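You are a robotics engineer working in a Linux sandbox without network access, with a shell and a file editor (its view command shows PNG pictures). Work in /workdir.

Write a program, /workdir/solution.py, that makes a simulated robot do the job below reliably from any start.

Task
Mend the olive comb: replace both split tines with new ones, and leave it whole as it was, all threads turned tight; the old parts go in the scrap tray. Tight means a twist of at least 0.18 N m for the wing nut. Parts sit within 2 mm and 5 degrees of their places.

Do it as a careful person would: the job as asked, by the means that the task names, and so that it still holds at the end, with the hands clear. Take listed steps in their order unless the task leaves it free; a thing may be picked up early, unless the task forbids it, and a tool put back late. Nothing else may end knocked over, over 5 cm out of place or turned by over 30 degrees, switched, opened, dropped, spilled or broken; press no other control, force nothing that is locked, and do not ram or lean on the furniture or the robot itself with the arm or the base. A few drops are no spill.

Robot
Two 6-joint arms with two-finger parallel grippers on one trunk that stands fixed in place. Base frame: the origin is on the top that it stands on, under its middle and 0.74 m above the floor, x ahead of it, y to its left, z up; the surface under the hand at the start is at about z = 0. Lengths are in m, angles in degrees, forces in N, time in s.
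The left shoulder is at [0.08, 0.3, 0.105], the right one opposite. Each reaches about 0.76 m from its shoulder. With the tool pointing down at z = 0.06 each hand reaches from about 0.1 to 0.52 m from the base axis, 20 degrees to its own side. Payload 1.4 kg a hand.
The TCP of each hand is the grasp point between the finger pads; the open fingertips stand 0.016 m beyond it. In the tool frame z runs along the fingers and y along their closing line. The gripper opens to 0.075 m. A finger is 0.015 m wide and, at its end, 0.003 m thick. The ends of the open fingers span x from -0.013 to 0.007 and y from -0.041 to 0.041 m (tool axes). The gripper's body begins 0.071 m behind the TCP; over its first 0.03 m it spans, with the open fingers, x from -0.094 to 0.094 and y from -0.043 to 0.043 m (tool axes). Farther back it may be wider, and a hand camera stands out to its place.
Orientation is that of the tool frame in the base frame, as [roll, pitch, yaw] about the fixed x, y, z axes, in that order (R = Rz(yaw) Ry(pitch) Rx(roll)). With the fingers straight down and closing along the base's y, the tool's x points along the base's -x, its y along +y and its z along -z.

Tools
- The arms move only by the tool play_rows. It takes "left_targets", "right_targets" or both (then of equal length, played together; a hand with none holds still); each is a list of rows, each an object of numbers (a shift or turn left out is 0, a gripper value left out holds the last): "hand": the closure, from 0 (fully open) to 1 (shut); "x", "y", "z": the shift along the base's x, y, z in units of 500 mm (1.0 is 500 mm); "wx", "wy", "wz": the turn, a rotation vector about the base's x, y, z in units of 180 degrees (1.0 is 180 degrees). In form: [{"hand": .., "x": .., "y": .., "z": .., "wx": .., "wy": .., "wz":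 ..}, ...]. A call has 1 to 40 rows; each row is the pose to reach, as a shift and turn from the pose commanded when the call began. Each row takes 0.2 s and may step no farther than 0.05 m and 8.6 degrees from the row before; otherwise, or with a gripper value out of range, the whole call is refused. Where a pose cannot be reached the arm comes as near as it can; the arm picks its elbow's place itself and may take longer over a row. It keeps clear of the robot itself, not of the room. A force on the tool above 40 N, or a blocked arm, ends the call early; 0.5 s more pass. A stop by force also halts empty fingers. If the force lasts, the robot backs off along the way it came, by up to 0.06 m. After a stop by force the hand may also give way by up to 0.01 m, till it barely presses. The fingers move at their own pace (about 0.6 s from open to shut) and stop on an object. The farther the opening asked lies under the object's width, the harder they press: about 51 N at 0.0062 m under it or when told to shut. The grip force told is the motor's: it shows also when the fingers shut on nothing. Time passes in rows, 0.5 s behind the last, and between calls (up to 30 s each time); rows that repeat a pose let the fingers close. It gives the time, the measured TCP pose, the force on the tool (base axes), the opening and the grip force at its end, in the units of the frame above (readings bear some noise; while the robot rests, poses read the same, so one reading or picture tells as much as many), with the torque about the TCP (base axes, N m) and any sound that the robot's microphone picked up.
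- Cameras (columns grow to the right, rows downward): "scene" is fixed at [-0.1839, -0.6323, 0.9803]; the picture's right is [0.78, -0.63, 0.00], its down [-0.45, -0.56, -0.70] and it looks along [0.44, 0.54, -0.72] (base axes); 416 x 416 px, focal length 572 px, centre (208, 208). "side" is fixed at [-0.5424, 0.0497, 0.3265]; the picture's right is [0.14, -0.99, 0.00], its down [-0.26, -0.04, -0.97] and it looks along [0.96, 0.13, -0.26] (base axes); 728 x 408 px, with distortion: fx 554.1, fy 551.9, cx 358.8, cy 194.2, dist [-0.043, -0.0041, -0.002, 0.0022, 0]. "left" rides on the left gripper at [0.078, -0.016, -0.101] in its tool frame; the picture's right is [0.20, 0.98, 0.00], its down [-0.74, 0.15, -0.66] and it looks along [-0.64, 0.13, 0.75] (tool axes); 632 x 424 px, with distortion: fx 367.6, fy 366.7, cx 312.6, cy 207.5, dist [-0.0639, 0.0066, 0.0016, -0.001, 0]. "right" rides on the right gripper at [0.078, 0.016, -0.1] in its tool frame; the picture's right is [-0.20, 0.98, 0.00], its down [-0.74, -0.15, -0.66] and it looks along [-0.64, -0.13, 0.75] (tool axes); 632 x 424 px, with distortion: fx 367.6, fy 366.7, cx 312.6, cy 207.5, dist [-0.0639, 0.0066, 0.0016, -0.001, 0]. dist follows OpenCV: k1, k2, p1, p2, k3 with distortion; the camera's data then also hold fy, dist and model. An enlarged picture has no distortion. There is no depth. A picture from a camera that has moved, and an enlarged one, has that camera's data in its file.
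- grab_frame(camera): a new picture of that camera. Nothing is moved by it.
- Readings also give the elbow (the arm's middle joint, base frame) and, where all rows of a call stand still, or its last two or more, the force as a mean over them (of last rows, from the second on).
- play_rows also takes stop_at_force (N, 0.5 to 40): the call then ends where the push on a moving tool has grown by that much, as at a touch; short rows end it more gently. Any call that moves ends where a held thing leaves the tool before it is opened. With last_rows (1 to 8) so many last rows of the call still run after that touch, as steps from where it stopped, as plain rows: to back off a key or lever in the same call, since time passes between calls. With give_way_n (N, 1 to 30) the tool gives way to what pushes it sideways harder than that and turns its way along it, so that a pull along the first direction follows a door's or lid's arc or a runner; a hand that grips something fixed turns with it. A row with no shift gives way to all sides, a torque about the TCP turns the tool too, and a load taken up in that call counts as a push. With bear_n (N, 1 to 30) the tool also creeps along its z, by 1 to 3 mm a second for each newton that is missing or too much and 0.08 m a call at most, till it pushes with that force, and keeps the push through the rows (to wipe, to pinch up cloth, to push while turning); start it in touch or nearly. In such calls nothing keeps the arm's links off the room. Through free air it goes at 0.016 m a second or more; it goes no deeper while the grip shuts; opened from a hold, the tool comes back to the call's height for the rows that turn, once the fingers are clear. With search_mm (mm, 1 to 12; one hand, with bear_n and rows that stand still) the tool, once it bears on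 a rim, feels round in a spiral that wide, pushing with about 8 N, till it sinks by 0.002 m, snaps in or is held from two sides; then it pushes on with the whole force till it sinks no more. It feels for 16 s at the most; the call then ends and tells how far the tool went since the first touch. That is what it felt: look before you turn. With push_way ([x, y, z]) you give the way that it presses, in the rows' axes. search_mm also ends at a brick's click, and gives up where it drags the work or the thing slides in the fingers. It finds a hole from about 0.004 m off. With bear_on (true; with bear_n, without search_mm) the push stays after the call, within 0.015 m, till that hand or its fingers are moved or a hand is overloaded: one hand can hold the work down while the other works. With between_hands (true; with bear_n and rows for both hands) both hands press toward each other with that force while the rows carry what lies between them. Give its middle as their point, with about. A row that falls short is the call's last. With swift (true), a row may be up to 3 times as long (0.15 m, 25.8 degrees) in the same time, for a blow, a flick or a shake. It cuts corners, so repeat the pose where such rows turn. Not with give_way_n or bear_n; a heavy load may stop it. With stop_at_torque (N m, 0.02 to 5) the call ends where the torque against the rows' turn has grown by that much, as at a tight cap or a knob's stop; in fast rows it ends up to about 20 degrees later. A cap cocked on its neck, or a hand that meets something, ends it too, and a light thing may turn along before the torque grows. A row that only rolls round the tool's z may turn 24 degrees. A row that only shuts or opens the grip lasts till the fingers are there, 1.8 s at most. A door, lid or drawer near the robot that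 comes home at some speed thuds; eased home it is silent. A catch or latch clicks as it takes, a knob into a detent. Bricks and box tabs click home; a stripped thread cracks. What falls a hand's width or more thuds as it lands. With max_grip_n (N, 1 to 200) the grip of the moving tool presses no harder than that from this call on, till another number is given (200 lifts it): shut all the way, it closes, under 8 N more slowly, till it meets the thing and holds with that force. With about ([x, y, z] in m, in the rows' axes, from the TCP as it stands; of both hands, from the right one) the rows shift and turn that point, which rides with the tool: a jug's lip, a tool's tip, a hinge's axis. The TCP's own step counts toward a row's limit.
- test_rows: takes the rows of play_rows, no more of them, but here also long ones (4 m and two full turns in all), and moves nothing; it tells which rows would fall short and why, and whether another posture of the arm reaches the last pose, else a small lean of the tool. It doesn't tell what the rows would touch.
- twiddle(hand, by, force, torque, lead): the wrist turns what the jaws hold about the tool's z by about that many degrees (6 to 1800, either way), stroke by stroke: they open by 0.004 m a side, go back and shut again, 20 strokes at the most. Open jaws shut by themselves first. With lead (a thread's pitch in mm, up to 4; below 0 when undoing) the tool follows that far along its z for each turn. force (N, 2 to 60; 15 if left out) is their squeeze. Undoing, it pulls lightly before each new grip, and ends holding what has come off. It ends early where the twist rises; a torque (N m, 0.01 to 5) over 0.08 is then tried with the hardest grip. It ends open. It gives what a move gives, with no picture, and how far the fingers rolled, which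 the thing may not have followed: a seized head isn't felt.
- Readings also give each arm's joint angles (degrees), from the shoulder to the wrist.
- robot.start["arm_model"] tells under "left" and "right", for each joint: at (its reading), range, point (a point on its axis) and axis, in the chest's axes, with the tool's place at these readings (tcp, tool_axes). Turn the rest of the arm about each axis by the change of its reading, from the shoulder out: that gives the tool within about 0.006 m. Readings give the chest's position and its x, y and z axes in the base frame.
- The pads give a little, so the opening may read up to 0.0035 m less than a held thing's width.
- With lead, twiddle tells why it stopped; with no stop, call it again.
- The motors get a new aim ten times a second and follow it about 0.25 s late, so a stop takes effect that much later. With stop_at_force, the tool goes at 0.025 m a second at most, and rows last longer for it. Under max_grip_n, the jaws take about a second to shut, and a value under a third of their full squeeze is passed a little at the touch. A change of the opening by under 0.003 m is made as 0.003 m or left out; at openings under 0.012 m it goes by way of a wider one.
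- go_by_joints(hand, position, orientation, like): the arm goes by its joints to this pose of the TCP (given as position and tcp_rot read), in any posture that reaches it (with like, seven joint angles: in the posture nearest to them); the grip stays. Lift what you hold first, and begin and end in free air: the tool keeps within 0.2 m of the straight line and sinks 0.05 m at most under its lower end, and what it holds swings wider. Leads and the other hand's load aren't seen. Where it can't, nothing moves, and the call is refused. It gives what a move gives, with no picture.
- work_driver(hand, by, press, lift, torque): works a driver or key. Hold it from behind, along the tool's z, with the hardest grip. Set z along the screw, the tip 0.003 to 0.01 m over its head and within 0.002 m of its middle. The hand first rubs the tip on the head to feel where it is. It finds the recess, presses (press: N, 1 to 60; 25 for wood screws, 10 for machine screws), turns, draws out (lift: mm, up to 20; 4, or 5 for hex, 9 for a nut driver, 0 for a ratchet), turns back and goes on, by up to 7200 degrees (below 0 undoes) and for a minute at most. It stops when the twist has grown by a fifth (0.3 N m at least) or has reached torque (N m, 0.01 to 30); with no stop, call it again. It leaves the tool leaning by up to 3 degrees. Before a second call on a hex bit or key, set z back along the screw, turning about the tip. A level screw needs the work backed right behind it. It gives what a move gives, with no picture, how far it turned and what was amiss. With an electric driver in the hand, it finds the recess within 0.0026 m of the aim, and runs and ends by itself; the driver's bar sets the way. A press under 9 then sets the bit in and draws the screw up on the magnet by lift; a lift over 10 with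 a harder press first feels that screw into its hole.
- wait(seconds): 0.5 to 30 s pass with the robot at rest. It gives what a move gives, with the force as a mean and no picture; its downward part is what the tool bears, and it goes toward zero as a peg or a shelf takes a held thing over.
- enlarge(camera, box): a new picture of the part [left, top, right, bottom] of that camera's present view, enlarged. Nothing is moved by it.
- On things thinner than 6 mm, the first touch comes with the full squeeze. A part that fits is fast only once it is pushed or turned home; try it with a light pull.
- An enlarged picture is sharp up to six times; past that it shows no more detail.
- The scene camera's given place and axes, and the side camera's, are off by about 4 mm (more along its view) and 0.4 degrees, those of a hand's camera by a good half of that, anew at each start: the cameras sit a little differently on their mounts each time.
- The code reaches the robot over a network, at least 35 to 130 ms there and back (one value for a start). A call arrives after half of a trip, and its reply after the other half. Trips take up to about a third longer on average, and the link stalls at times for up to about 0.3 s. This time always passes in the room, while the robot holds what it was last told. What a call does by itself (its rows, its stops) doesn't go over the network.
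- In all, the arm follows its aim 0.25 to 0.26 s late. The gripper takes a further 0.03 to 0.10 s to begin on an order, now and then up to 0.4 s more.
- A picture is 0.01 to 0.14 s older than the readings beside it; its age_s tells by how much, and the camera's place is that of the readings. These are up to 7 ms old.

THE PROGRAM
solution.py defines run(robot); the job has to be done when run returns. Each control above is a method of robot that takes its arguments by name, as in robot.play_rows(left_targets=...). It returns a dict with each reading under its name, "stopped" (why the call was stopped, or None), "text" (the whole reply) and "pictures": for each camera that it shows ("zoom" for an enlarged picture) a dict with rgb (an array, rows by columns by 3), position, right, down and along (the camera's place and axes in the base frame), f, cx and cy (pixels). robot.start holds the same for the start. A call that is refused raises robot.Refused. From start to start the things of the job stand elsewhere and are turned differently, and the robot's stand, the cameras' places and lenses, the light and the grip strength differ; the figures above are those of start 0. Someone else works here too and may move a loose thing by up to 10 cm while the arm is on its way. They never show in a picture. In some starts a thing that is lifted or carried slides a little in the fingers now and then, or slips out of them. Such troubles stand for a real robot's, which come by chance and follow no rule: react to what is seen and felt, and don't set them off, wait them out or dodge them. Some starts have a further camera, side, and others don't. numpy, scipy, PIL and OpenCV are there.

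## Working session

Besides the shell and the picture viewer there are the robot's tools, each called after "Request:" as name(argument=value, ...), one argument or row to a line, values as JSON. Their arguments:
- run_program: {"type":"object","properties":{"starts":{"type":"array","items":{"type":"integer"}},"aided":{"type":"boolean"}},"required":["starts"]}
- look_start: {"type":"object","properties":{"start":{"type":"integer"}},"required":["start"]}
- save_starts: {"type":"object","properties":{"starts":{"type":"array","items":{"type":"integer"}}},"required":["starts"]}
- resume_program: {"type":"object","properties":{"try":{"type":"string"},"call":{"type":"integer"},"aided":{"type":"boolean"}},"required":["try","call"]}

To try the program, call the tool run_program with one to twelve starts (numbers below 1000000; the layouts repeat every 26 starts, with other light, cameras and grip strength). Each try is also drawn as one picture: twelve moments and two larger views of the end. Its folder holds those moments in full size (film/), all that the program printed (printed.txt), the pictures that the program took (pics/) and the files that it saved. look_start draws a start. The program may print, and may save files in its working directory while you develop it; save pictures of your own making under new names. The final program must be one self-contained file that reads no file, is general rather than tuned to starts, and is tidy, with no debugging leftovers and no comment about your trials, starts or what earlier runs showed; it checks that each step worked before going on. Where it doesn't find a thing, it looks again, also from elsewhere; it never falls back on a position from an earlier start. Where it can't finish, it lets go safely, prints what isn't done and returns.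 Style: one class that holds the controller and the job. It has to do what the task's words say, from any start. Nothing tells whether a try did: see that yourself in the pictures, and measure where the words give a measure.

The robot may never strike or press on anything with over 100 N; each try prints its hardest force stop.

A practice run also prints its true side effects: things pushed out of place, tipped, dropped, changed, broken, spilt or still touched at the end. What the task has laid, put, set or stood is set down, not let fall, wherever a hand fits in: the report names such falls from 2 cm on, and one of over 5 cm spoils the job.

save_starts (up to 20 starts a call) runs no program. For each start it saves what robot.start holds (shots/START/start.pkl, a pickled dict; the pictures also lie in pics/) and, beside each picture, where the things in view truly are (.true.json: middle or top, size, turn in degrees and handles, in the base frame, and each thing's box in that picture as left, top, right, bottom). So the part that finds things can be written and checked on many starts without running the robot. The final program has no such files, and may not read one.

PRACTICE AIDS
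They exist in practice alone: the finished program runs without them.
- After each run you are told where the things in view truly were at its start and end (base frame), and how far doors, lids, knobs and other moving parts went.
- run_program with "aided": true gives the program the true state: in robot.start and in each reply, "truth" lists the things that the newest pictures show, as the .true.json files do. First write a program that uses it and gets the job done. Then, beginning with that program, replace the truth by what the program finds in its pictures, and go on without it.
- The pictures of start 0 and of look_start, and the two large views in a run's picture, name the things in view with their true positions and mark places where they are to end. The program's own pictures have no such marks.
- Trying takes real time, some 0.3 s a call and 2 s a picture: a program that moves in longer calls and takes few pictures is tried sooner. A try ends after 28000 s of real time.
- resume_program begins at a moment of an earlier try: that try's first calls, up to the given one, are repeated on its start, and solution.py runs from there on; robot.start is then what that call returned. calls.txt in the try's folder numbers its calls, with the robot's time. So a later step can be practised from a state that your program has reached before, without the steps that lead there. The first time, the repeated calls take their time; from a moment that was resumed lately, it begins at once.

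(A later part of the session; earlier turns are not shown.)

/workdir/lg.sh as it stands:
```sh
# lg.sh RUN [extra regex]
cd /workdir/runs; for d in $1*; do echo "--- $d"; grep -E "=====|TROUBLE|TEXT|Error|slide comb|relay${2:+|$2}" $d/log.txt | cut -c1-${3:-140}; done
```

```bash
cd /workdir; bash lg.sh 024 "pick|strokes|pull|entry|thread|stud|tighten|spare|bar"
```

```text
--- 024_start4
314 461 ===== fit the first spare cpu 0
314 461 pick first spare left cost 5.0 rank 3
321 469 closed on first spare 9.0
323 472 closed on first spare 9.0
325 475 match left first spare q 0.80 n 114 [-0.2  0.  -0.6 -0.8 -0.6  0.2] False
327 476 closed on first spare 9.0
329 477 match left first spare q 0.81 n 115 [ 0.1 -0.  -0.  -0.1 -0.5  0. ] False
333 480 before entry [-0.1  0.2 -0.6  0.   0.  -0.1]
334 482 after entry [ -3.4   1.3 -12.    1.    1.8   0.2] [0.5, -0.8, 5.9]
336 483 match left first spare q 0.79 n 115 [ 1.7 -0.3 -0.4 -0.3 -1.5  0.1] False
343 488 before entry [-0.5  0.2 -2.   0.3  0.3 -0. ]
344 490 after entry [ -5.2   3.6 -12.    0.9   1.7   0.2] [0.4, -1.6, 5.9]
346 491 match left first spare q 0.77 n 116 [ 1.6  0.1 -0.2  0.  -1.4 -0. ] False
353 496 before entry [ 0.6 -0.4  0.2 -0.1 -0.2  0.1]
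354 498 after entry [ -4.1   3.8 -11.7   1.5   1.7  -0.1] [0.7, -1.9, 6.6]
356 499 match left first spare q 0.80 n 115 [ 1.5  0.2  0.2  0.1 -1.5 -0.1] False
360 502 before entry [ 0.3  0.5 -0.3  0.   0.1 -0.1]
361 504 after entry [ -5.3   3.3 -11.9   1.8   2.6  -0.4] [-0.2, -0.5, 5.9]
363 505 match left first spare q 0.78 n 116 [ 2.2 -0.1 -0.1 -0.1 -1.8 -0. ] False
370 510 before entry [ 1.3 -1.3  1.3 -0.  -0.3  0.2]
371 512 after entry [-1.   1.1 -2.   0.8  0.4  0.1] [-0.3, -0.4, 2.0]
376 515 match left first spare q 0.86 n 90 [-0.1  0.2 -0.1 -0.  -0.5 -0. ] False
376 515 ===== fit the second spare cpu 2
376 515 pick second spare left cost 4.9 rank 1
381 522 closed on second spare 8.6
383 524 closed on second spare 8.6
385 527 match left second spare q 0.79 n 119 [ 0.4  0.4 -1.   0.  -0.8 -0. ] False
387 528 closed on second spare 8.6
389 529 match left second spare q 0.79 n 119 [-0.2 -0.1 -0.3 -0.1 -0.1  0. ] False
393 532 before entry [ 0.   0.2 -0.5  0.   0.2 -0. ]
394 534 after entry [  0.   -0.5 -12.3   0.8   1.4   0.3] [0.7, -1.3, 9.4]
396 535 match left second spare q 0.79 n 118 [ 1.2 -0.2  0.  -0.2 -1.3  0. ] False
400 538 before entry [-0.4  0.5 -0.2 -0.2 -0.1 -0. ]
401 540 after entry [ -0.6   0.3 -12.4   1.    1.9   0.2] [0.4, 0.1, 9.4]
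403 541 match left second spare q 0.78 n 117 [ 3.  -0.6 -0.5 -0.5 -2.5  0.1] False
410 546 before entry [-0.6  0.9  0.7 -0.1  0.1 -0.1]
411 548 after entry [ -5.    2.2 -11.7   0.9   1.8   0.2] [0.4, 0.6, 9.9]
413 549 match left second spare q 0.73 n 117 [ 2.8 -0.5 -0.3 -0.5 -2.2  0.1] False
419 553 before entry [ 0.3  0.1  0.   0.2 -0.1  0.4]
420 555 after entry [ -2.4   0.3 -11.4   1.3   1.7   0.6] [-0.1, -1.9, 8.4]
422 556 match left second spare q 0.75 n 116 [ 1.   0.1  0.   0.1 -1.  -0. ] False
429 561 before entry [-0.4  0.3 -0.4  0.1  0.2  0. ]
430 563 after entry [ -5.3   3.2 -11.7   1.4   2.2   0.1] [0.1, -0.6, 7.4]
432 564 match left second spare q 0.73 n 118 [ 1.   0.  -0.2  0.  -0.8 -0. ] False
439 570 before entry [-0.8  0.5  0.8  0.  -0.1  0. ]
440 571 after entry [ -8.    4.9 -12.1   1.6   2.6  -0.1] [0.1, -1.1, 9.8]
440 571 TROUBLE RuntimeError: the second spare does not go into its place ['insist', 'fit', 'insert']
441 572 closed on second spare 8.6
444 575 match left second spare q 0.75 n 118 [ 2.8  0.   0.2  0.  -2.4 -0. ] False
446 576 closed on second spare 8.6
448 577 match left second spare q 0.77 n 118 [ 0.9  0.2  0.4  0.2 -1.2 -0.1] False
453 580 before entry [-0.1  0.2 -0.2 -0.1  0.2 -0.2]
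454 582 after entry [-0.6 -0.8  0.2  0.2  1.  -0.3] [0.5, -0.9, 0.0]
459 585 match left second spare q 0.85 n 111 [-0.1  0.3 -0.4  0.  -0.6  0. ] False
459 585 ===== fit the bar cpu 5
459 585 pick bar left cost 7.4 rank 1
461 588 match left bar q 0.82 n 247 [-2.   1.   1.6 -0.   0.4 -0.2] False
463 591 closed on bar 33.5
465 593 closed on bar 33.5
467 595 match left bar q 0.78 n 245 [ 0.4  0.7  0.2 -0.  -0.   0.1] False
469 596 closed on bar 33.5
471 598 match left bar q 0.75 n 171 [ 0.2  0.   0.3  0.1 -0.2  0. ] False
475 601 before entry [-0.1 -0.  -0.6 -0.   0.1 -0.1]
476 603 after entry [ 0.4  0.4 -1.7  0.6  0.8  0. ] [0.2, 0.3, 0.4]
481 606 match left bar q 0.85 n 168 [ 0.1 -0.1  0.3 -0.3 -0.2 -0. ] False
481 606 ===== fit and tighten the first nut cpu 6
481 606 strokes first nut left 18 156.0 least 2.9
481 606 pick first nut left cost 5.2 rank 0
502 626 before thread [ 0.1 -0.2  1.7 -0.  -0.3  0.4]
503 627 on stud [-0.1 -0.2 -0.8 -0.  -0.2  0.7]
506 632 pull first nut 48.9 -> 49.7
508 637 strokes first nut left 18 156.0 least 3.2
559 734 tighten -16 0.06 [ 26.1 -11.   31.6  -2.7  -8.1   0.3] [-0.1, -1.4, 18.9]
560 735 tighten -32 0.1 [ 30.2 -13.9  32.3  -3.1  -9.    0.5] [0.8, -0.4, 18.0]
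561 736 tighten -48 0.06 [ 33.4 -15.7  33.1  -3.7  -9.7   0.7] [1.3, -1.3, 17.7]
562 737 tighten -64 0.1 [ 35.7 -16.7  33.4  -4.  -10.1   0.2] [-0.6, -1.3, 18.3]
563 738 tighten -80 0.06 [ 36.  -17.9  33.5  -4.4 -10.5   0.3] [-1.8, 1.1, 16.9]
564 739 tighten -96 0.09 [ 36.  -17.5  33.7  -4.5 -10.3   0.5] [-1.9, 0.6, 17.2]
565 740 tighten -112 0.07 [ 34.5 -17.1  33.3  -4.6 -10.2   0.4] [-0.4, 0.8, 18.3]
566 741 tighten -128 0.07 [ 31.9 -16.   32.8  -4.2  -9.4   0.3] [-0.8, 0.2, 17.4]
567 742 tighten -144 0.09 [ 28.4 -14.2  31.9  -4.4  -8.8  -0.1] [0.0, 0.1, 17.9]
568 743 tighten -160 0.05 [ 24.4 -12.4  31.6  -3.9  -7.8   0.3] [0.3, 0.2, 18.2]
569 744 tighten -176 0.06 [ 19.9 -10.   30.9  -3.4  -6.7   0.7] [-1.1, 0.6, 18.1]
570 745 tighten -180 0.05 [18.8 -9.7 30.8 -3.4 -6.5  0.8] [1.5, 1.2, 18.8]
578 756 tighten -16 0.09 [ 25.7 -11.4  31.   -2.5  -7.7   0.3] [0.7, -2.7, 17.1]
579 756 tighten -32 0.08 [ 29.6 -13.7  31.5  -3.1  -8.8   0.4] [-1.6, 0.7, 18.2]
580 757 tighten -48 0.08 [ 32.7 -15.8  32.4  -3.7  -9.5   0.5] [-0.3, -1.3, 18.1]
581 758 tighten -64 0.1 [ 34.2 -17.8  32.6  -4.1 -10.2   0.6] [0.0, 1.0, 17.0]
582 759 tighten -80 0.07 [ 35.6 -17.3  32.5  -4.5 -10.    0.2] [0.0, -1.3, 18.7]
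583 760 tighten -96 0.07 [ 34.4 -17.4  31.2  -4.4 -10.2   0.5] [-1.0, 0.7, 16.5]
584 761 tighten -112 0.1 [ 34.3 -16.9  32.3  -4.5  -9.8   0.3] [-1.3, 0.7, 17.9]
585 762 tighten -128 0.11 [ 31.2 -16.9  31.9  -4.4  -9.2   0.1] [0.8, 0.7, 19.1]
586 763 tighten -144 0.08 [ 28.4 -14.3  31.1  -3.9  -8.1   0.1] [-2.0, -0.6, 17.8]
587 764 tighten -160 0.07 [ 23.9 -12.4  30.6  -3.6  -7.4   0.3] [-1.4, 1.2, 17.3]
588 765 tighten -176 0.04 [ 19.4 -10.5  29.9  -3.2  -6.6   0.2] [-0.3, -0.4, 18.1]
589 766 tighten -181 0.06 [ 18.1 -10.5  29.9  -3.1  -6.1   0.5] [0.5, -0.6, 18.6]
599 778 tighten -16 0.06 [ 25.6 -11.8  30.8  -2.6  -7.8   0.6] [-0.6, 1.1, 17.6]
600 778 tighten -32 0.06 [ 29.5 -13.5  31.5  -3.3  -8.8   0.5] [0.3, -1.0, 18.5]
601 780 tighten -48 0.11 [ 32.1 -15.9  32.5  -3.7  -9.4   0.3] [0.8, 0.0, 18.7]
602 781 tighten -64 0.11 [ 34.6 -16.   32.7  -4.   -9.6   0.3] [0.4, -0.8, 18.3]
603 782 tighten -80 -0.02 [ 35.2 -17.3  33.   -4.2  -9.7   0.4] [0.7, -0.4, 18.6]
604 782 tighten -96 0.09 [ 34.1 -15.5  31.4  -4.   -9.7   0.5] [-0.4, 1.0, 17.8]
605 784 tighten -112 0.09 [ 34.2 -16.   32.7  -4.  -10.    0.5] [-0.8, 1.5, 18.1]
606 784 tighten -128 0.08 [ 31.8 -15.3  32.1  -3.9  -9.6   0.6] [-0.2, 1.3, 18.8]
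607 786 tighten -144 0.07 [ 29.  -12.7  31.5  -3.6  -8.6   0.3] [-2.8, 0.2, 17.1]
608 786 tighten -160 0.06 [ 24.6 -11.7  30.9  -3.2  -7.8   0.3] [-0.3, 1.4, 17.4]
609 787 tighten -176 0.06 [20.5 -9.6 30.3 -2.8 -6.7  0.3] [-1.2, 0.6, 16.7]
610 788 tighten -181 0.03 [19.1 -8.6 30.1 -2.8 -6.4  0.5] [-0.7, 0.0, 17.5]
617 797 tighten -16 0.1 [ 25.8 -11.5  33.   -2.9  -8.2   0.1] [-0.8, -1.1, 17.8]
618 798 tighten -32 0.11 [ 29.2 -13.9  33.5  -3.1  -9.    0.2] [0.2, 0.3, 18.0]
619 799 tighten -48 0.07 [ 32.9 -15.   33.9  -3.7  -9.6   0.4] [1.4, -1.5, 18.2]
620 800 tighten -64 0.08 [ 34.6 -16.1  34.8  -4.1 -10.2   0.3] [0.5, -0.1, 18.3]
621 801 tighten -80 0.08 [ 35.3 -16.5  34.6  -3.9 -10.    0.4] [0.2, 0.8, 17.9]
622 802 tighten -96 0.06 [ 34.3 -16.   33.3  -4.  -10.1   0.4] [-1.3, -0.9, 18.4]
623 803 tighten -112 0.06 [ 34.5 -15.9  34.6  -3.8 -10.    0.5] [-1.3, 0.9, 18.3]
624 804 tighten -128 0.08 [ 32.4 -14.3  33.8  -3.7  -9.5   0.2] [-1.6, 1.4, 18.5]
625 805 tighten -144 0.04 [ 29.4 -12.6  33.1  -3.4  -8.8   0.3] [-2.3, 0.2, 18.1]
626 806 tighten -160 0.1 [ 25.4 -10.7  32.4  -3.2  -8.    0.2] [-2.1, 1.3, 17.7]
627 807 tighten -176 0.07 [21.1 -8.9 32.  -2.7 -7.   0.5] [0.9, 1.0, 17.1]
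628 808 tighten -181 0.09 [19.7 -9.  32.1 -2.7 -6.6  0.5] [-0.1, 0.9, 18.5]
635 817 tighten -16 0.06 [ 25.6 -12.3  32.7  -3.   -7.8   0.3] [2.1, -1.0, 20.6]
636 818 tighten -32 0.06 [ 29.4 -14.2  33.3  -3.5  -8.7   0.5] [0.3, -2.0, 18.2]
637 819 tighten -48 0.08 [ 32.1 -15.5  34.   -3.9  -9.7   0.3] [-0.4, -1.5, 18.6]
638 820 tighten -64 0.04 [ 34.6 -16.5  34.4  -3.9 -10.1   0.6] [1.0, 0.2, 18.2]
639 821 tighten -80 0.08 [ 35.5 -16.8  34.6  -4.  -10.1   0.6] [-0.6, 0.1, 17.6]
640 822 tighten -96 0.09 [ 34.  -15.9  33.6  -3.9 -10.1   0.4] [-0.2, 1.6, 17.8]
641 823 tighten -112 0.08 [ 34.9 -15.4  34.3  -3.9 -10.3   0.2] [-1.1, 1.2, 18.6]
642 824 tighten -128 0.1 [ 32.8 -13.9  33.9  -3.8  -9.7   0.3] [-1.9, -0.2, 17.2]
643 825 tighten -144 0.09 [ 29.  -13.3  33.2  -3.4  -9.    0.7] [-0.5, 1.8, 18.2]
644 826 tighten -160 0.16 [ 25.8 -10.9  32.1  -3.1  -8.3   0.8] [-1.5, 0.5, 17.2]
645 827 tighten -166 0.03 [ 24.5 -10.6  31.1  -3.2  -7.7   0.6] [-1.3, 1.4, 17.3]
646 828 tighten -182 0.17 [19.9 -8.7 30.5 -2.8 -6.4  1.9] [-1.0, 1.5, 16.7]
647 829 tighten -182 0.11 [20.  -7.6 28.4 -2.6 -6.3  1.6] [2.5, 1.1, 17.4]
654 838 tighten -16 0.26 [23.4 -9.9 31.3 -2.9 -7.4  1.7] [-2.3, 0.1, 18.1]
655 839 tighten -22 0.26 [ 25.3 -10.1  32.   -2.8  -8.    1.7] [-1.7, 0.5, 17.5]
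656 840 tighten -28 0.22 [ 26.6 -11.8  32.1  -3.   -8.4   1.9] [0.7, 0.6, 18.0]
657 841 tighten -34 0.3 [ 28.2 -12.8  32.3  -3.1  -8.4   2.2] [-0.5, -0.6, 17.9]
658 842 tighten -40 0.34 [ 29.3 -14.   32.7  -3.5  -8.9   2.3] [0.9, -1.5, 18.8]
659 843 tighten -46 0.36 [ 30.9 -14.4  33.   -3.7  -9.    3.2] [-0.5, -0.5, 17.5]
660 844 tighten -52 0.38 [ 31.6 -15.4  33.1  -3.9  -9.1   3.1] [0.2, -0.7, 18.9]
662 846 ===== fit and tighten the second nut cpu 11
662 846 strokes second nut left 6 114.0 least 3.2
662 846 pick second nut left cost 6.2 rank 0
681 865 before thread [ 0.2  0.6 -1.6  0.2  0.1  0. ]
682 866 on stud [ 0.1  0.7 -4.9  0.3  0.2  0.1]
685 871 pull second nut 48.9 -> 52.3
687 876 strokes second nut left 6 108.0 least 3.2
697 889 TROUBLE RuntimeError: the second nut is not where it was ['insist', 'fit_nut', 'do_up', 'grip_nut', 'lose']
705 900 TROUBLE RuntimeError: no free way for the left arm ['insist', 'recover', 'seek', 'travel', 'route']
705 900 ===== end
```

```bash
cd /workdir && ls && wc -l src/*.py && cat src/f_job.py
```

```text
an1.py
an2.py
build.py
calib.py
dev
devtail.py
e1.py
ed.py
fp.pkl
lay.py
lg.sh
meas.pkl
meas.py
mk.sh
mock.py
mockall.sh
mont.py
nu.py
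pics
runs
shots
solution.py
src
start0
t.py
t2.py
t3.py
t4.py
t5.py
t6.py
t7.py
t8.py
use.py
v
vl.py
  253 src/a_geom.py
  193 src/b_shapes.py
  291 src/c_vision.py
  312 src/d_robot.py
  280 src/e_sight.py
  580 src/f_job.py
 1909 total

    # ---- carrying

    def table_outline(self):
        """The part of the table that is sure to be there: what lies between the things on it."""
        marks = [self.corners(name)[:, :2] for name in ("comb", "block", "tray")]
        marks += [apply(self.pose("leaflet"), [(-210, -97, 0), (210, -97, 0)])[:, :2],
                  [(0, 0), (60, 300), (60, -300)]]
        return Delaunay(np.vstack(marks))

    def table_spots(self, name):
        """Poses and costs for laying a part on a free bit of table, near the comb."""
        table, comb = self.table_outline(), self.pose("comb")[:2, 3]
        x, y, yaw = self.rng.uniform([80, comb[1] - 400, -180], [520, comb[1] + 400, 180], (1500, 3)).T
        poses = planar(x, y, yaw) @ self.things[name].rest
        rim = self.shape(name).spheres
        rim = rim[::len(rim) // 40 + 1]
        points = apply(poses, rim[:, :3])
        inside = np.all([table.find_simplex(points[..., :2] + shift) >= 0
                         for shift in ((20, 0), (-20, 0), (0, 20), (0, -20))], (0, 2))
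        gaps = self.gaps(points, rim[:, 3] + 30, [name]) + 30
        good = inside & (gaps > 25)
        costs = norm(poses[:, :2, 3] - comb, axis=1) / 150 + (60 - gaps) / 8
        return poses[good], costs[good]

    def tray_spots(self, count):
        """Poses and costs for a tine that lies in the tray, or slants with its peg on the floor."""
        x, y, yaw, slant, roll = self.rng.uniform([-35, -50, 0, 0, 0], [35, 50, 360, 48, 360], (count, 5)).T
        poses = planar(x, y, yaw) @ spin("y", 90 - slant) @ move(z=-40) @ spin("z", roll)
        spheres = np.array([(0, 0, 3, 4), (0, 0, 16, 8.5), (0, 0, 90, 2.5)])
        points = apply(poses, spheres[:, :3])
        poses[:, 2, 3] += TRAY_FLOOR + 2 - (points[..., 2] - spheres[:, 3]).min(1)
        spare = ([54, 69] - np.abs(points[..., :2])).min((1, 2))
        good = (spare > 3) & (np.abs(poses[:, 2, 1]) < 0.55)
        costs = (slant / 20) ** 2 + 15 / (spare + 1) + 4 * np.abs(poses[:, 2, 1])
        return flatten(self.pose("tray")) @ poses[good], costs[good]

    def comb_spots(self, name, x, z):
        """Poses and costs for a part in its place; a tine is best seen from beside the row."""
        turns = HANDLING[self.things[name].kind].turns
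        costs = np.clip(5 - 8 * np.abs(turns[:, 1, 0]), 0, 5) * (self.things[name].kind == "tine")
        return flatten(self.pose("comb")) @ move(x, 0, z) @ turns, costs

    def lift_for(self, name, base, grip):
        """How far above its place on base a part is brought or taken away."""
        if base in (None, "tray"):
            return 45
        over_tine = TINE_LENGTH + 17 - (grip @ NIP)[2, 3]
        return {"bar": 84, "nut": NUT_LIFT}.get(self.things[name].kind, over_tine)

    def plan_carry(self, name, base, spots, hands=SIDES, grips=None, margin=0):
        """The hand and grip with which a part can be both taken and put on one of the spots."""
        thing = self.things[name]
        handling, best = HANDLING[thing.kind], Record(cost=np.inf)
        terms = handling.opening, np.mean(handling.widths), [name], 1.5, margin + 1
        starts = self.level(name) @ handling.turns
        for hand in hands:
            for rank, grip in enumerate(grips or handling.grips):
                cost = rank * 0.3 + (0 if self.arms[hand].calibrated else 5)
                takes = starts @ grip
                askew = np.where(np.abs(takes[:, 2, 1]) < 0.15, 0, np.inf)
                lifts = [self.lift_for(name, parent, grip) for parent in (thing.parent, base)]
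                index, more = self.choose(hand, takes, askew, lifts[0], *terms)
                if cost + more < best.cost:
                    cost += more + self.choose(hand, spots[0] @ grip, spots[1], lifts[1], *terms)[1]
                    if cost < best.cost:
                        best = Record(cost=cost, hand=hand, turn=handling.turns[index], grip=grip)
                        best.rank = rank  # DEV
        return best if np.isfinite(best.cost) else None

    def approach(self, hand, base, place, lift, opening=None):
        """Bring the tool, or the part that it holds, over its place on base, by sight."""
        in_view = bool(base)
        for turn in range(5):
            target = self.tool_for(hand, self.pose(base) @ place)
            above = move(z=lift) @ target
            if joint_room(joints_for(hand, np.array([target, above]))).min() < -0.5:
                break
            if turn and is_near(self.pose(hand), above, 6, 4):
                return target
            self.travel(hand, above, opening)
            if self.children(hand):
                self.see_held(hand)
            if in_view and not self.see(hand, self.root(base)):
                in_view = False
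                self.inspect(hand, self.root(base))
        raise RuntimeError(f"the {hand} hand cannot get into place")

    def grips(self, hand, name):
        """Shut the fingers; tells whether they stop at the width of this part."""
        self.grip(hand, 0)
        least, most = HANDLING[self.things[name].kind].widths
        self.note("closed on", name, self.opening(hand))  # DEV
        return least < self.opening(hand) < most

    def close_on(self, hand, name):
        if not self.grips(hand, name):
            raise RuntimeError(f"the fingers do not hold the {name}")

    def pick(self, name, base, spots, hands=SIDES, grips=None):
        """Take a part so that it can go on one of spots(); gives the hand that holds it."""
        thing = self.things[name]
        if thing.parent in SIDES:
            return thing.parent

        def planner(margin):
            return self.plan_carry(name, base, spots(), hands, grips, margin)

        plan = planner(0)
        if not plan and base and (thing.parent is None or base == "tray"):
            plan = self.relay(name, planner)
        plan = plan or self.arrange(planner)
        if not plan:
            raise RuntimeError(f"no way to carry the {name}")
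        hand, lift = plan.hand, self.lift_for(name, thing.parent, plan.grip)
        self.note("pick", name, hand, "cost %.1f rank %d" % (plan.cost, plan.rank))  # DEV
        self.take_up(hand)
        target = self.approach(hand, name, plan.turn @ plan.grip, lift, HANDLING[thing.kind].opening)
        self.slide(hand, target)
        self.settle(hand, target, 1)
        self.close_on(hand, name)
        self.attach(name, hand, self.pose(name) @ plan.turn)
        self.slide(hand, move(z=lift) @ target, 14)
        self.close_on(hand, name)
        return hand

    def relay(self, name, planner):
        """Lay a part on the table where planner(margin) has a plan for it, and give that plan."""
        thing, (poses, costs) = self.things[name], self.table_spots(name)
        before = thing.parent, thing.place
        for pose in poses[np.argsort(costs)[:60]]:
            thing.parent, thing.place = None, pose
            onward, (thing.parent, thing.place) = planner(3), before
            turns = HANDLING[thing.kind].turns
            spots = pose @ turns, np.where(np.abs((pose @ turns)[:, 2, 1]) < 0.15, 0, np.inf)
            if onward and self.plan_carry(name, None, spots):
                self.note("relay", name)  # DEV
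                self.lay_down(self.pick(name, None, lambda: spots), None, spots)
                return planner(0)
        return None

    def bring(self, hand, base, spots):
        """Bring the part held over the best of the spots; gives that spot's place on base."""
        name, = self.children(hand)
        thing, grip = self.things[name], inv(self.things[name].place)
        lift = self.lift_for(name, base, grip)
        index, _ = self.choose(hand, spots[0] @ grip, spots[1], lift, HANDLING[thing.kind].opening,
                               self.opening(hand), need=0.3, margin=-1)
        if index is None:
            raise RuntimeError(f"no way to put the {name} in place")
        place = thing.seats[base] = inv(self.level(base) if base else EYE) @ spots[0][index]
        self.approach(hand, base, place, lift)
        self.close_on(hand, name)
        return place

    def tool_for(self, hand, pose):
        """The tool's pose with the part that it holds, or else itself, at pose."""
        for name in self.children(hand):
            return pose @ inv(self.things[name].place)
        return pose

    def release(self, hand, base, place):
        name, = self.children(hand)
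        lift = self.lift_for(name, base, inv(self.things[name].place))
        way = joints_for(hand, line(self.pose(hand), move(z=lift) @ self.pose(hand)))
        self.play(hand, self.joints(hand)[None])
        self.grip(hand, HANDLING[self.things[name].kind].opening)
        self.things[name].parent, self.things[name].place = base, place
        self.play(hand, way)

    def lay_down(self, hand, base, spots):
        place = self.bring(hand, base, spots)
        self.slide(hand, move(z=-2.5) @ self.tool_for(hand, self.pose(base) @ place), 12)
        self.release(hand, base, place)

    def insert(self, hand, place, depth):
        """Lower the part held into its place in the comb, which it enters depth above that."""
        name, = self.children(hand)
        for attempt in range(6):
            self.slide(hand, self.tool_for(hand, self.pose("comb") @ move(z=depth + 9) @ place), 14)
            self.see_held(hand)
            self.see(hand, "comb")
            aside = move(*(self.rng.normal(0, 0.35 * attempt, 2)))
            target = self.tool_for(hand, self.pose("comb") @ aside @ place)
            self.slide(hand, move(z=depth + 5) @ target, 4)
            self.nudge(hand, move(z=depth + 2) @ target)
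            self.settle(hand, move(z=depth + 2) @ target, 0.7)
            self.note("before entry", difference(self.pose(hand), move(z=depth + 2) @ target).round(1))  # DEV
            aim = self.arms[hand].aim
            self.send(hand, line(aim, move(z=-depth - 7) @ aim, 4))
            self.note("after entry", difference(self.pose(hand), target).round(1), self.state[hand + "_ft_force"])  # DEV
            if self.pose(hand)[2, 3] < target[2, 3] + 2.5:
                self.release(hand, "comb", place)
                return self.sits(hand, name) or self.lose(name)
        raise RuntimeError(f"the {name} does not go into its place")

    # ---- turning nuts

    def stroke_merits(self, hand, name, x, tilt):
        """For each middle direction of a half turn, the least room that the hand has in it."""
        heights = np.array([[NUT_SEAT], [STUD_TOP], [NUT_SEAT + NUT_LIFT]])
        stud = flatten(self.pose("comb")) @ move(x)
        poses = move(*stud[:2, 3], heights) @ spin("z", DIRECTIONS) @ grip_pose(NUT_NIP, tilt)
        joints, skip = joints_for(hand, poses), [name, "bar", "comb"]
        turning = np.minimum(joint_room(joints).min(0) - 1.5, 8)
        ends, some = turning.copy(), turning > 0
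        if some.sum() > len(DIRECTIONS) / 2:
            ends[some], lifted, shut = (
                self.clearance(hand, joints[level, some], opening, skip, False) - 1.5
                for level, opening in ((0, NUT_OPENING), (2, NUT_OPENING), (0, 16)))
            turning[some] = np.min([turning[some], lifted, shut], 0)
        return np.min([np.roll(turning, k) for k in range(-16, 17)]
                      + [np.roll(ends, k) for k in (-16, -14, 14, 16)], 0)

    def plan_strokes(self, name, x, least=0):
        """The hand, the tilt and the middle direction for half turns of a nut on the stud at x."""
        best = None
        for hand in SIDES:
            for tilt in (0, 6, 12, 18, 24, 32):
                merits = self.stroke_merits(hand, name, x, tilt)
                index = (merits + 0.1 * (np.roll(merits, 1) + np.roll(merits, -1))).argmax()
                worth = merits[index] - tilt / 12 + 2 * self.arms[hand].calibrated
                if merits[index] > least and (not best or worth > best.worth):
                    best = Record(hand=hand, tilt=tilt, middle=DIRECTIONS[index], worth=worth,
                                  least=merits[index], grip=grip_pose(NUT_NIP, tilt))
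        return best

    def prepare_strokes(self, name, x):
        plan = self.arrange(lambda margin: self.plan_strokes(name, x, margin))
        if not plan:
            raise RuntimeError(f"no room to turn the {name}")
        self.note("strokes", name, plan.hand, plan.tilt, plan.middle, "least %.1f" % plan.least)  # DEV
        self.take_up(plan.hand)
        return plan

    def stroke_start(self, name, plan, way):
        """The tool's pose on a nut for a stroke this way (1 undoes), and the angle it can turn."""
        pose = self.pose(name)
        ahead = wrap(way * (yaw_of(pose) - plan.middle) + 18, 180) - 18
        ahead = max(ahead, -96)
        start = pose @ spin("z", plan.middle + way * ahead - yaw_of(pose))
        return start @ plan.grip, way * (96 - ahead)

    def grip_nut(self, name, plan, way):
        """Look at a nut on its stud and grip it; gives the tool's pose and the stroke's angle."""
        hand = plan.hand
        for _ in range(5):
            target, _ = self.stroke_start(name, plan, way)
            lifts = move(z=np.array([NUT_LIFT, 45, 65]))
            if not is_near(self.pose(hand), lifts[0] @ target, 45, 25):
                reached = joint_room(joints_for(hand, lifts @ target)) > 2
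                self.travel(hand, lifts[max(reached.sum() - 1, 0)] @ target, NUT_OPENING)
            elif not is_near(self.pose(hand), lifts[0] @ target, 7, 14):
                self.travel(hand, lifts[0] @ target, NUT_OPENING)
            if not self.nut_on_stud(self.see(hand, "comb") or self.lose("comb"), name):
                self.lose(name)
            target, angle = self.stroke_start(name, plan, way)
            if is_near(self.pose(hand), lifts[0] @ target, 7, 14):
                break
        else:
            raise RuntimeError(f"cannot get over the {name}")
        way_down = np.vstack([line(self.pose(hand), move(z=20) @ target, 20, 16)[-2:],
                              line(move(z=20) @ target, target, 20)])
        self.play(hand, joints_for(hand, way_down), NUT_OPENING)
        self.settle(hand, target, 1.6)
        self.close_on(hand, name)
        return target, angle

    def screw(self, name, angles):
        """The motions that take a nut along its thread by these angles."""
        axis = self.pose(name)
        return axis @ move(z=angles * PITCH / 360) @ spin("z", angles) @ inv(axis)

    def turn(self, hand, name, start, angle, let_go=False):
        """Turn a gripped nut, pressing lightly so that the comb stays; gives the tool's end pose."""
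< truncated lines 320-325 >
...way, away]), press + [0] * len(away)
            openings += [NUT_OPENING] * len(away)
        self.play(hand, joints_for(hand, way), openings, press)
        self.attach(name, "comb", motions[-1] @ self.pose(name))
        return end

    def way_back(self, name, end, angle):
        """Poses that open the hand on a nut, rise over its wings and turn half a turn back."""
        top = move(z=NUT_LIFT) @ end
        back = self.screw(name, -np.sign(angle) * 180 * eased(180 / 23)) @ top
        return np.vstack([[end, end], line(end, top, NUT_LIFT), back])

    def comes_off(self, hand, name, pose):
        """Pull lightly at a gripped nut. If it comes away it stays in the hand, else it is lowered."""
        place = self.things[name].place
        self.attach(name, hand, self.pose(name))
        free = False
        try:
            self.slide(hand, move(z=11) @ pose, 6)
            self.see(hand, "comb")
            free = (inv(self.pose("comb")) @ self.pose(name))[2, 3] > STUD_TOP + 3
            self.note("pull", name, "%.1f -> %.1f" % (place[2, 3], (inv(self.pose("comb")) @ self.pose(name))[2, 3]))  # DEV
        finally:
            self.things[name].seats["comb"] = place
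            if not free:
                self.things[name].parent, self.things[name].place = "comb", place
        if free:
            return True
        self.slide(hand, pose, 6)
        self.things["comb"].place = self.level("comb")
        return False

    def tighten(self, hand, name, start, angle):
        """Turn a gripped nut in short steps, pressing the comb down; tells whether it got tight."""
        self.play(hand, joints_for(hand, np.array([start] * 3)), press=[7, 14, 20])
        turned, strained, tight = 0, [], False
        while turned > angle and not tight:
            twist = self.state[hand + "_ft_torque"][2]
            step = max(-16 if twist < 0.15 else -6, angle - turned)
            way = self.screw(name, turned + np.array([0.5, 1]) * step) @ start
            self.play(hand, joints_for(hand, way), press=20)
            turned, twist = turned + step, self.state[hand + "_ft_torque"][2]
            strained = strained + [twist] if twist > 0.2 else []
            self.note("tighten %.0f" % turned, twist, difference(self.arms[hand].aim, self.reading(hand)).round(1), self.state[hand + "_ft_force"])  # DEV
            tight = twist > 0.36 or len(strained) > 7
        motion = self.screw(name, turned)
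        end = self.screw(name, turned + (4 if strained else 0)) @ start
        self.play(hand, joints_for(hand, np.array([end] * 3)), press=[20, 10, 0])
        self.attach(name, "comb", motion @ self.pose(name))
        away = self.way_back(name, end, angle)
        self.play(hand, joints_for(hand, away[:4] if tight else away), NUT_OPENING)
        if tight and np.mean(strained[-3:]) < 0.26:
            raise RuntimeError(f"the comb turns with the {name}")
        return tight

    def still_fits(self, name, plan):
        merits = self.stroke_merits(plan.hand, name, self.things[name].place[0, 3], plan.tilt)
        return merits[DIRECTIONS == plan.middle][0] > -1

    def undo(self, name):
        """Turn a nut off its stud; it ends in the hand."""
        plan = None
        for _ in range(20):
            if not plan or not self.still_fits(name, plan):
                plan = self.prepare_strokes(name, self.things[name].place[0, 3])
            start, angle = self.grip_nut(name, plan, 1)
            height = self.things[name].place[2, 3] + angle * PITCH / 360
            end = self.turn(plan.hand, name, start, angle, let_go=height < THREAD_END - 0.9)
            if height >= THREAD_END - 0.9:
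                if self.comes_off(plan.hand, name, end):
                    return self.slide(plan.hand, move(z=NUT_LIFT - 7) @ end)
                self.play(plan.hand, joints_for(plan.hand, self.way_back(name, end, angle)), NUT_OPENING)
        raise RuntimeError(f"the {name} does not come off")

    def start_thread(self, name, x):
        """Set a nut on its stud and turn it until the thread holds it."""
        plan = self.prepare_strokes(name, x)
        spot = flatten(self.pose("comb")) @ move(x, 0, THREAD_END)
        spot = spot @ spin("z", plan.middle + 90 - yaw_of(spot))
        hand = self.pick(name, "comb", lambda: (spot[None], np.zeros(1)), [plan.hand], [plan.grip])
        for _ in range(4):
            place = move(x, 0, THREAD_END) @ spin("z", plan.middle + 90 - yaw_of(self.pose("comb")))
            self.approach(hand, "comb", place, NUT_LIFT - 8)
            start = self.tool_for(hand, self.pose("comb") @ place)
            self.slide(hand, move(z=6) @ start, 8)
            self.nudge(hand, move(z=3.5) @ start)
            self.settle(hand, move(z=3.5) @ start, 0.8)
            self.note("before thread", difference(self.pose(hand), move(z=3.5) @ start).round(1))  # DEV
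            aim = self.arms[hand].aim
            self.send(hand, line(aim, move(z=-7) @ aim, 4))
            self.note("on stud", difference(self.pose(hand), start).round(1))  # DEV
            self.things[name].parent, self.things[name].place = "comb", place
            end = self.turn(hand, name, start, -184)
            if not self.comes_off(hand, name, end):
                return self.play(hand, joints_for(hand, self.way_back(name, end, -1)), NUT_OPENING)
            self.slide(hand, move(z=NUT_LIFT - 7) @ end)
        raise RuntimeError(f"the {name} does not take its thread")

    def do_up(self, name):
        plan = None
        for _ in range(20):
            if not plan or not self.still_fits(name, plan):
                plan = self.prepare_strokes(name, self.things[name].place[0, 3])
            start, angle = self.grip_nut(name, plan, -1)
            if self.things[name].place[2, 3] + angle * PITCH / 360 > NUT_SEAT + 0.5:
                self.turn(plan.hand, name, start, angle, let_go=True)
            elif self.tighten(plan.hand, name, start, angle):
                return
        raise RuntimeError(f"the {name} does not get tight")

    # ---- sliding the comb

    def slides_freely(self, goal):
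        way, filling = line(self.level("comb"), goal, 25, 12), self.shape("comb").spheres[::7]
        return self.gaps(apply(way, filling[:, :3]), filling[:, 3], self.family("comb")).min() > 8

    def plan_slide(self, goal):
        """The hand and the grip on the comb's head with which it can be slid to goal, if any."""
        way = line(self.level("comb"), goal, 25, 12)
        x, yaw, tilt = grid([-110, 110], [0, 180], [0, 15, 30])
        grips, best = move(x) @ spin("z", yaw) @ grip_pose(16, tilt), Record(cost=np.inf)
        for hand in SIDES:
            joints = joints_for(hand, np.vstack([way, move(z=[55]) @ goal])[:, None] @ grips)
            costs = np.where(joint_room(joints).min(0) > 2, 0 if self.arms[hand].calibrated else 5, np.inf)
            for index in np.flatnonzero(np.isfinite(costs)):
                if self.clearance(hand, joints[:, index], 62, self.family("comb")).min() < 4:
                    costs[index] = np.inf
            index, cost = self.choose(hand, self.level("comb") @ grips, costs, 55, 62)
            if cost < best.cost:
                best = Record(cost=cost, hand=hand, grip=grips[index])
        return best if np.isfinite(best.cost) else None

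    def slide_comb(self, goal):
        plan = self.slides_freely(goal) and self.plan_slide(goal)
        if not plan:
            raise RuntimeError("no way to slide the comb")
        hand = plan.hand
        self.take_up(hand)
        self.slide(hand, self.approach(hand, "comb", plan.grip, 55, 62))
        self.grip(hand, 0)
        if not 44 < self.opening(hand) < 51:
            raise RuntimeError("the fingers did not close rightly on the comb")
        way = line(self.level("comb"), goal, 8, 3) @ inv(self.level("comb")) @ self.pose("comb")
        self.play(hand, joints_for(hand, move(z=1) @ way @ plan.grip))
        self.things["comb"].place = way[-1]
        self.grip(hand, 62)
        self.slide(hand, move(z=55) @ self.pose(hand))
        self.see(hand, "comb")

    def arrange(self, planner):
        """What planner(margin) gives, after sliding the comb as little as it takes to get a plan."""
        comb, here, plan = self.things["comb"], self.level("comb"), planner(0)
        if plan or any(self.children(hand) for hand in SIDES):
            return plan
        shifts = self.rng.normal(0, [1, 1, 0.4], (300, 3))
        shifts *= (np.geomspace(15, 180, 300) / norm(shifts * [1, 1, 2.5], axis=1))[:, None]
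        before, table = comb.place, self.table_outline()
        for x, y, yaw in shifts:
            goal = move(x, y) @ here @ spin("z", yaw)
            ends = apply(goal, [(-80, 0, 0), (80, 0, 0)])[:, :2]
            if (table.find_simplex(ends) >= 0).all() and self.slides_freely(goal):
                comb.place = goal
                plan, comb.place = planner(1.5), before
                if plan and self.plan_slide(goal):
                    self.note("slide comb by", np.round([x, y, yaw]))  # DEV
                    self.slide_comb(goal)
                    return planner(0)
        return None

    def comb_is_handy(self, least):
        """Whether the nuts can be turned with this much room and the bar can be lifted."""
        if not all(self.plan_strokes(name, x, least) for name, x in zip(NUTS, STUD_PLACES)):
            return False
        handling = HANDLING["bar"]
        takes = (self.level("bar") @ handling.turns[:, None] @ handling.grips).reshape(-1, 4, 4)
        return any(self.choose(hand, takes, np.zeros(len(takes)), 90, handling.opening,
                               skip=["bar", *NUTS])[1] < 8 for hand in SIDES)

    # ---- the job

    def survey(self):
        self.find("leaflet", "comb", "block", "tray")
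        self.home = self.level("comb")
        plans = [self.plan_strokes(name, x) for name, x in zip(NUTS, STUD_PLACES)]
        hands = [plan.hand for plan in plans if plan] + ["left" if self.home[1, 3] > 0 else "right"]
        self.take_up(hands[0])
        self.inspect(hands[0], "leaflet")
        self.leaflet_doubt = 8
        worst = sorted(self.orange, key=lambda name: np.mean(self.orange[name]))
        self.note("orange", [(name, len(v), round(float(np.mean(v)), 2)) for name, v in self.orange.items()])  # DEV
        self.split = {name: self.things[name].place[0, 3] for name in worst[:2]}
        for name in self.split:
            self.things[name].kind = "split"

    def set_comb_to_hand(self):
        self.arrange(lambda margin: self.comb_is_handy(0.5 + margin))

    def lay_aside(self, name):
        if self.things[name].kind == "nut" and self.things[name].parent == "comb":
            self.undo(name)
        hand = self.pick(name, None, lambda: self.table_spots(name))
        self.lay_down(hand, None, self.table_spots(name))

    def scrap(self, name):
        thing, spots = self.things[name], self.tray_spots(6000)
        if thing.parent is None:
            x, y, _ = apply(inv(self.level("tray")) @ self.pose(name), [0, 0, TINE_LENGTH / 2])
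            if abs(x) < 60 and abs(y) < 75:
                return self.attach(name, "tray", self.pose(name))
        if thing.parent not in SIDES and not self.plan_carry(name, "tray", spots):
            spots = self.tray_spots(60000)
        self.lay_down(self.pick(name, "tray", lambda: spots), "tray", spots)

    def fit(self, name, x, z, depth):
        if self.things[name].parent != "comb":
            hand = self.pick(name, "comb", lambda: self.comb_spots(name, x, z))
            self.insert(hand, self.bring(hand, "comb", self.comb_spots(name, x, z)), depth)

    def fit_nut(self, name, x):
        nut = self.things[name]
        if nut.parent == "comb" and nut.place[2, 3] > THREAD_END - 0.3:
            self.undo(name)
        if nut.parent != "comb":
            self.start_thread(name, x)
        self.do_up(name)

    def return_comb(self):
        if not is_near(self.home @ move(58), self.level("comb") @ move(58), 35, 20):
            self.slide_comb(self.home)

    def steps(self):
        """The job as its steps in order: what each is called, and the call that does it."""
        yield "find the parts", self.survey
        yield "set the comb within reach", self.set_comb_to_hand
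        for name in (*NUTS, "bar"):
            yield f"take off the {name}", self.lay_aside, name
        for name in self.split:
            yield f"scrap split {name}", self.scrap, name
        for name, x in zip(SPARES, self.split.values()):
            yield f"fit the {name}", self.fit, name, x, TINE_SEAT, PEG
        yield "fit the bar", self.fit, "bar", 0, BAR_SEAT, STUD_TOP - BAR_SEAT
        for name, x in zip(NUTS, STUD_PLACES):
            yield f"fit and tighten the {name}", self.fit_nut, name, x
        yield "put the comb back in its place", self.return_comb

    def recover(self, again):
        """Get the hands free after a mishap, and find what has gone astray."""
        working = [hand for hand in SIDES if not self.arms[hand].parked]
        for hand in working:
            self.restore_aim(hand)
            for name in self.children(hand):
                if not self.grips(hand, name) and not self.see_held(hand):
                    self.lost[name] = self.pose(name)
                    self.things[name].parent, self.things[name].place = None, None
            if not self.children(hand):
                self.grip(hand, min(self.opening(hand) + 10, WIDEST))
            self.rise(hand)
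            for name in self.children(hand) if again else ():
                self.lay_down(hand, None, self.table_spots(name))
        for name in list(self.lost):
            if self.things[name].kind in HANDLING:
                self.seek((working or list(SIDES))[0], name)
            else:
                self.find(name)
            del self.lost[name]

    def finish(self, hand):
        self.lost.clear()
        for name in self.children(hand):
            self.lay_down(hand, None, self.table_spots(name))
        self.park(hand)

    def insist(self, step, *arguments):
        """Do a step, setting things right and trying again when it goes wrong."""
        for attempt in range(9):
            try:
                if attempt:
                    self.recover(again=attempt % 3 == 0)
                step(*arguments)
                return True
            except (RuntimeError, self.robot.Refused) as trouble:
                print(f"Trouble: {trouble}")
                self.trouble()  # DEV
        return False

    def mend(self):
        for title, *call in self.steps():
            if self.checkpoint(title):  # DEV
                continue  # DEV
            if not self.insist(*call):
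                print(f"Not done: {title}, and all that follows.")
                break
        else:
            print("The comb is mended.")
        for hand in SIDES:
            self.insist(self.finish, hand)


def run(robot):
    CombMender(robot).mend()
```

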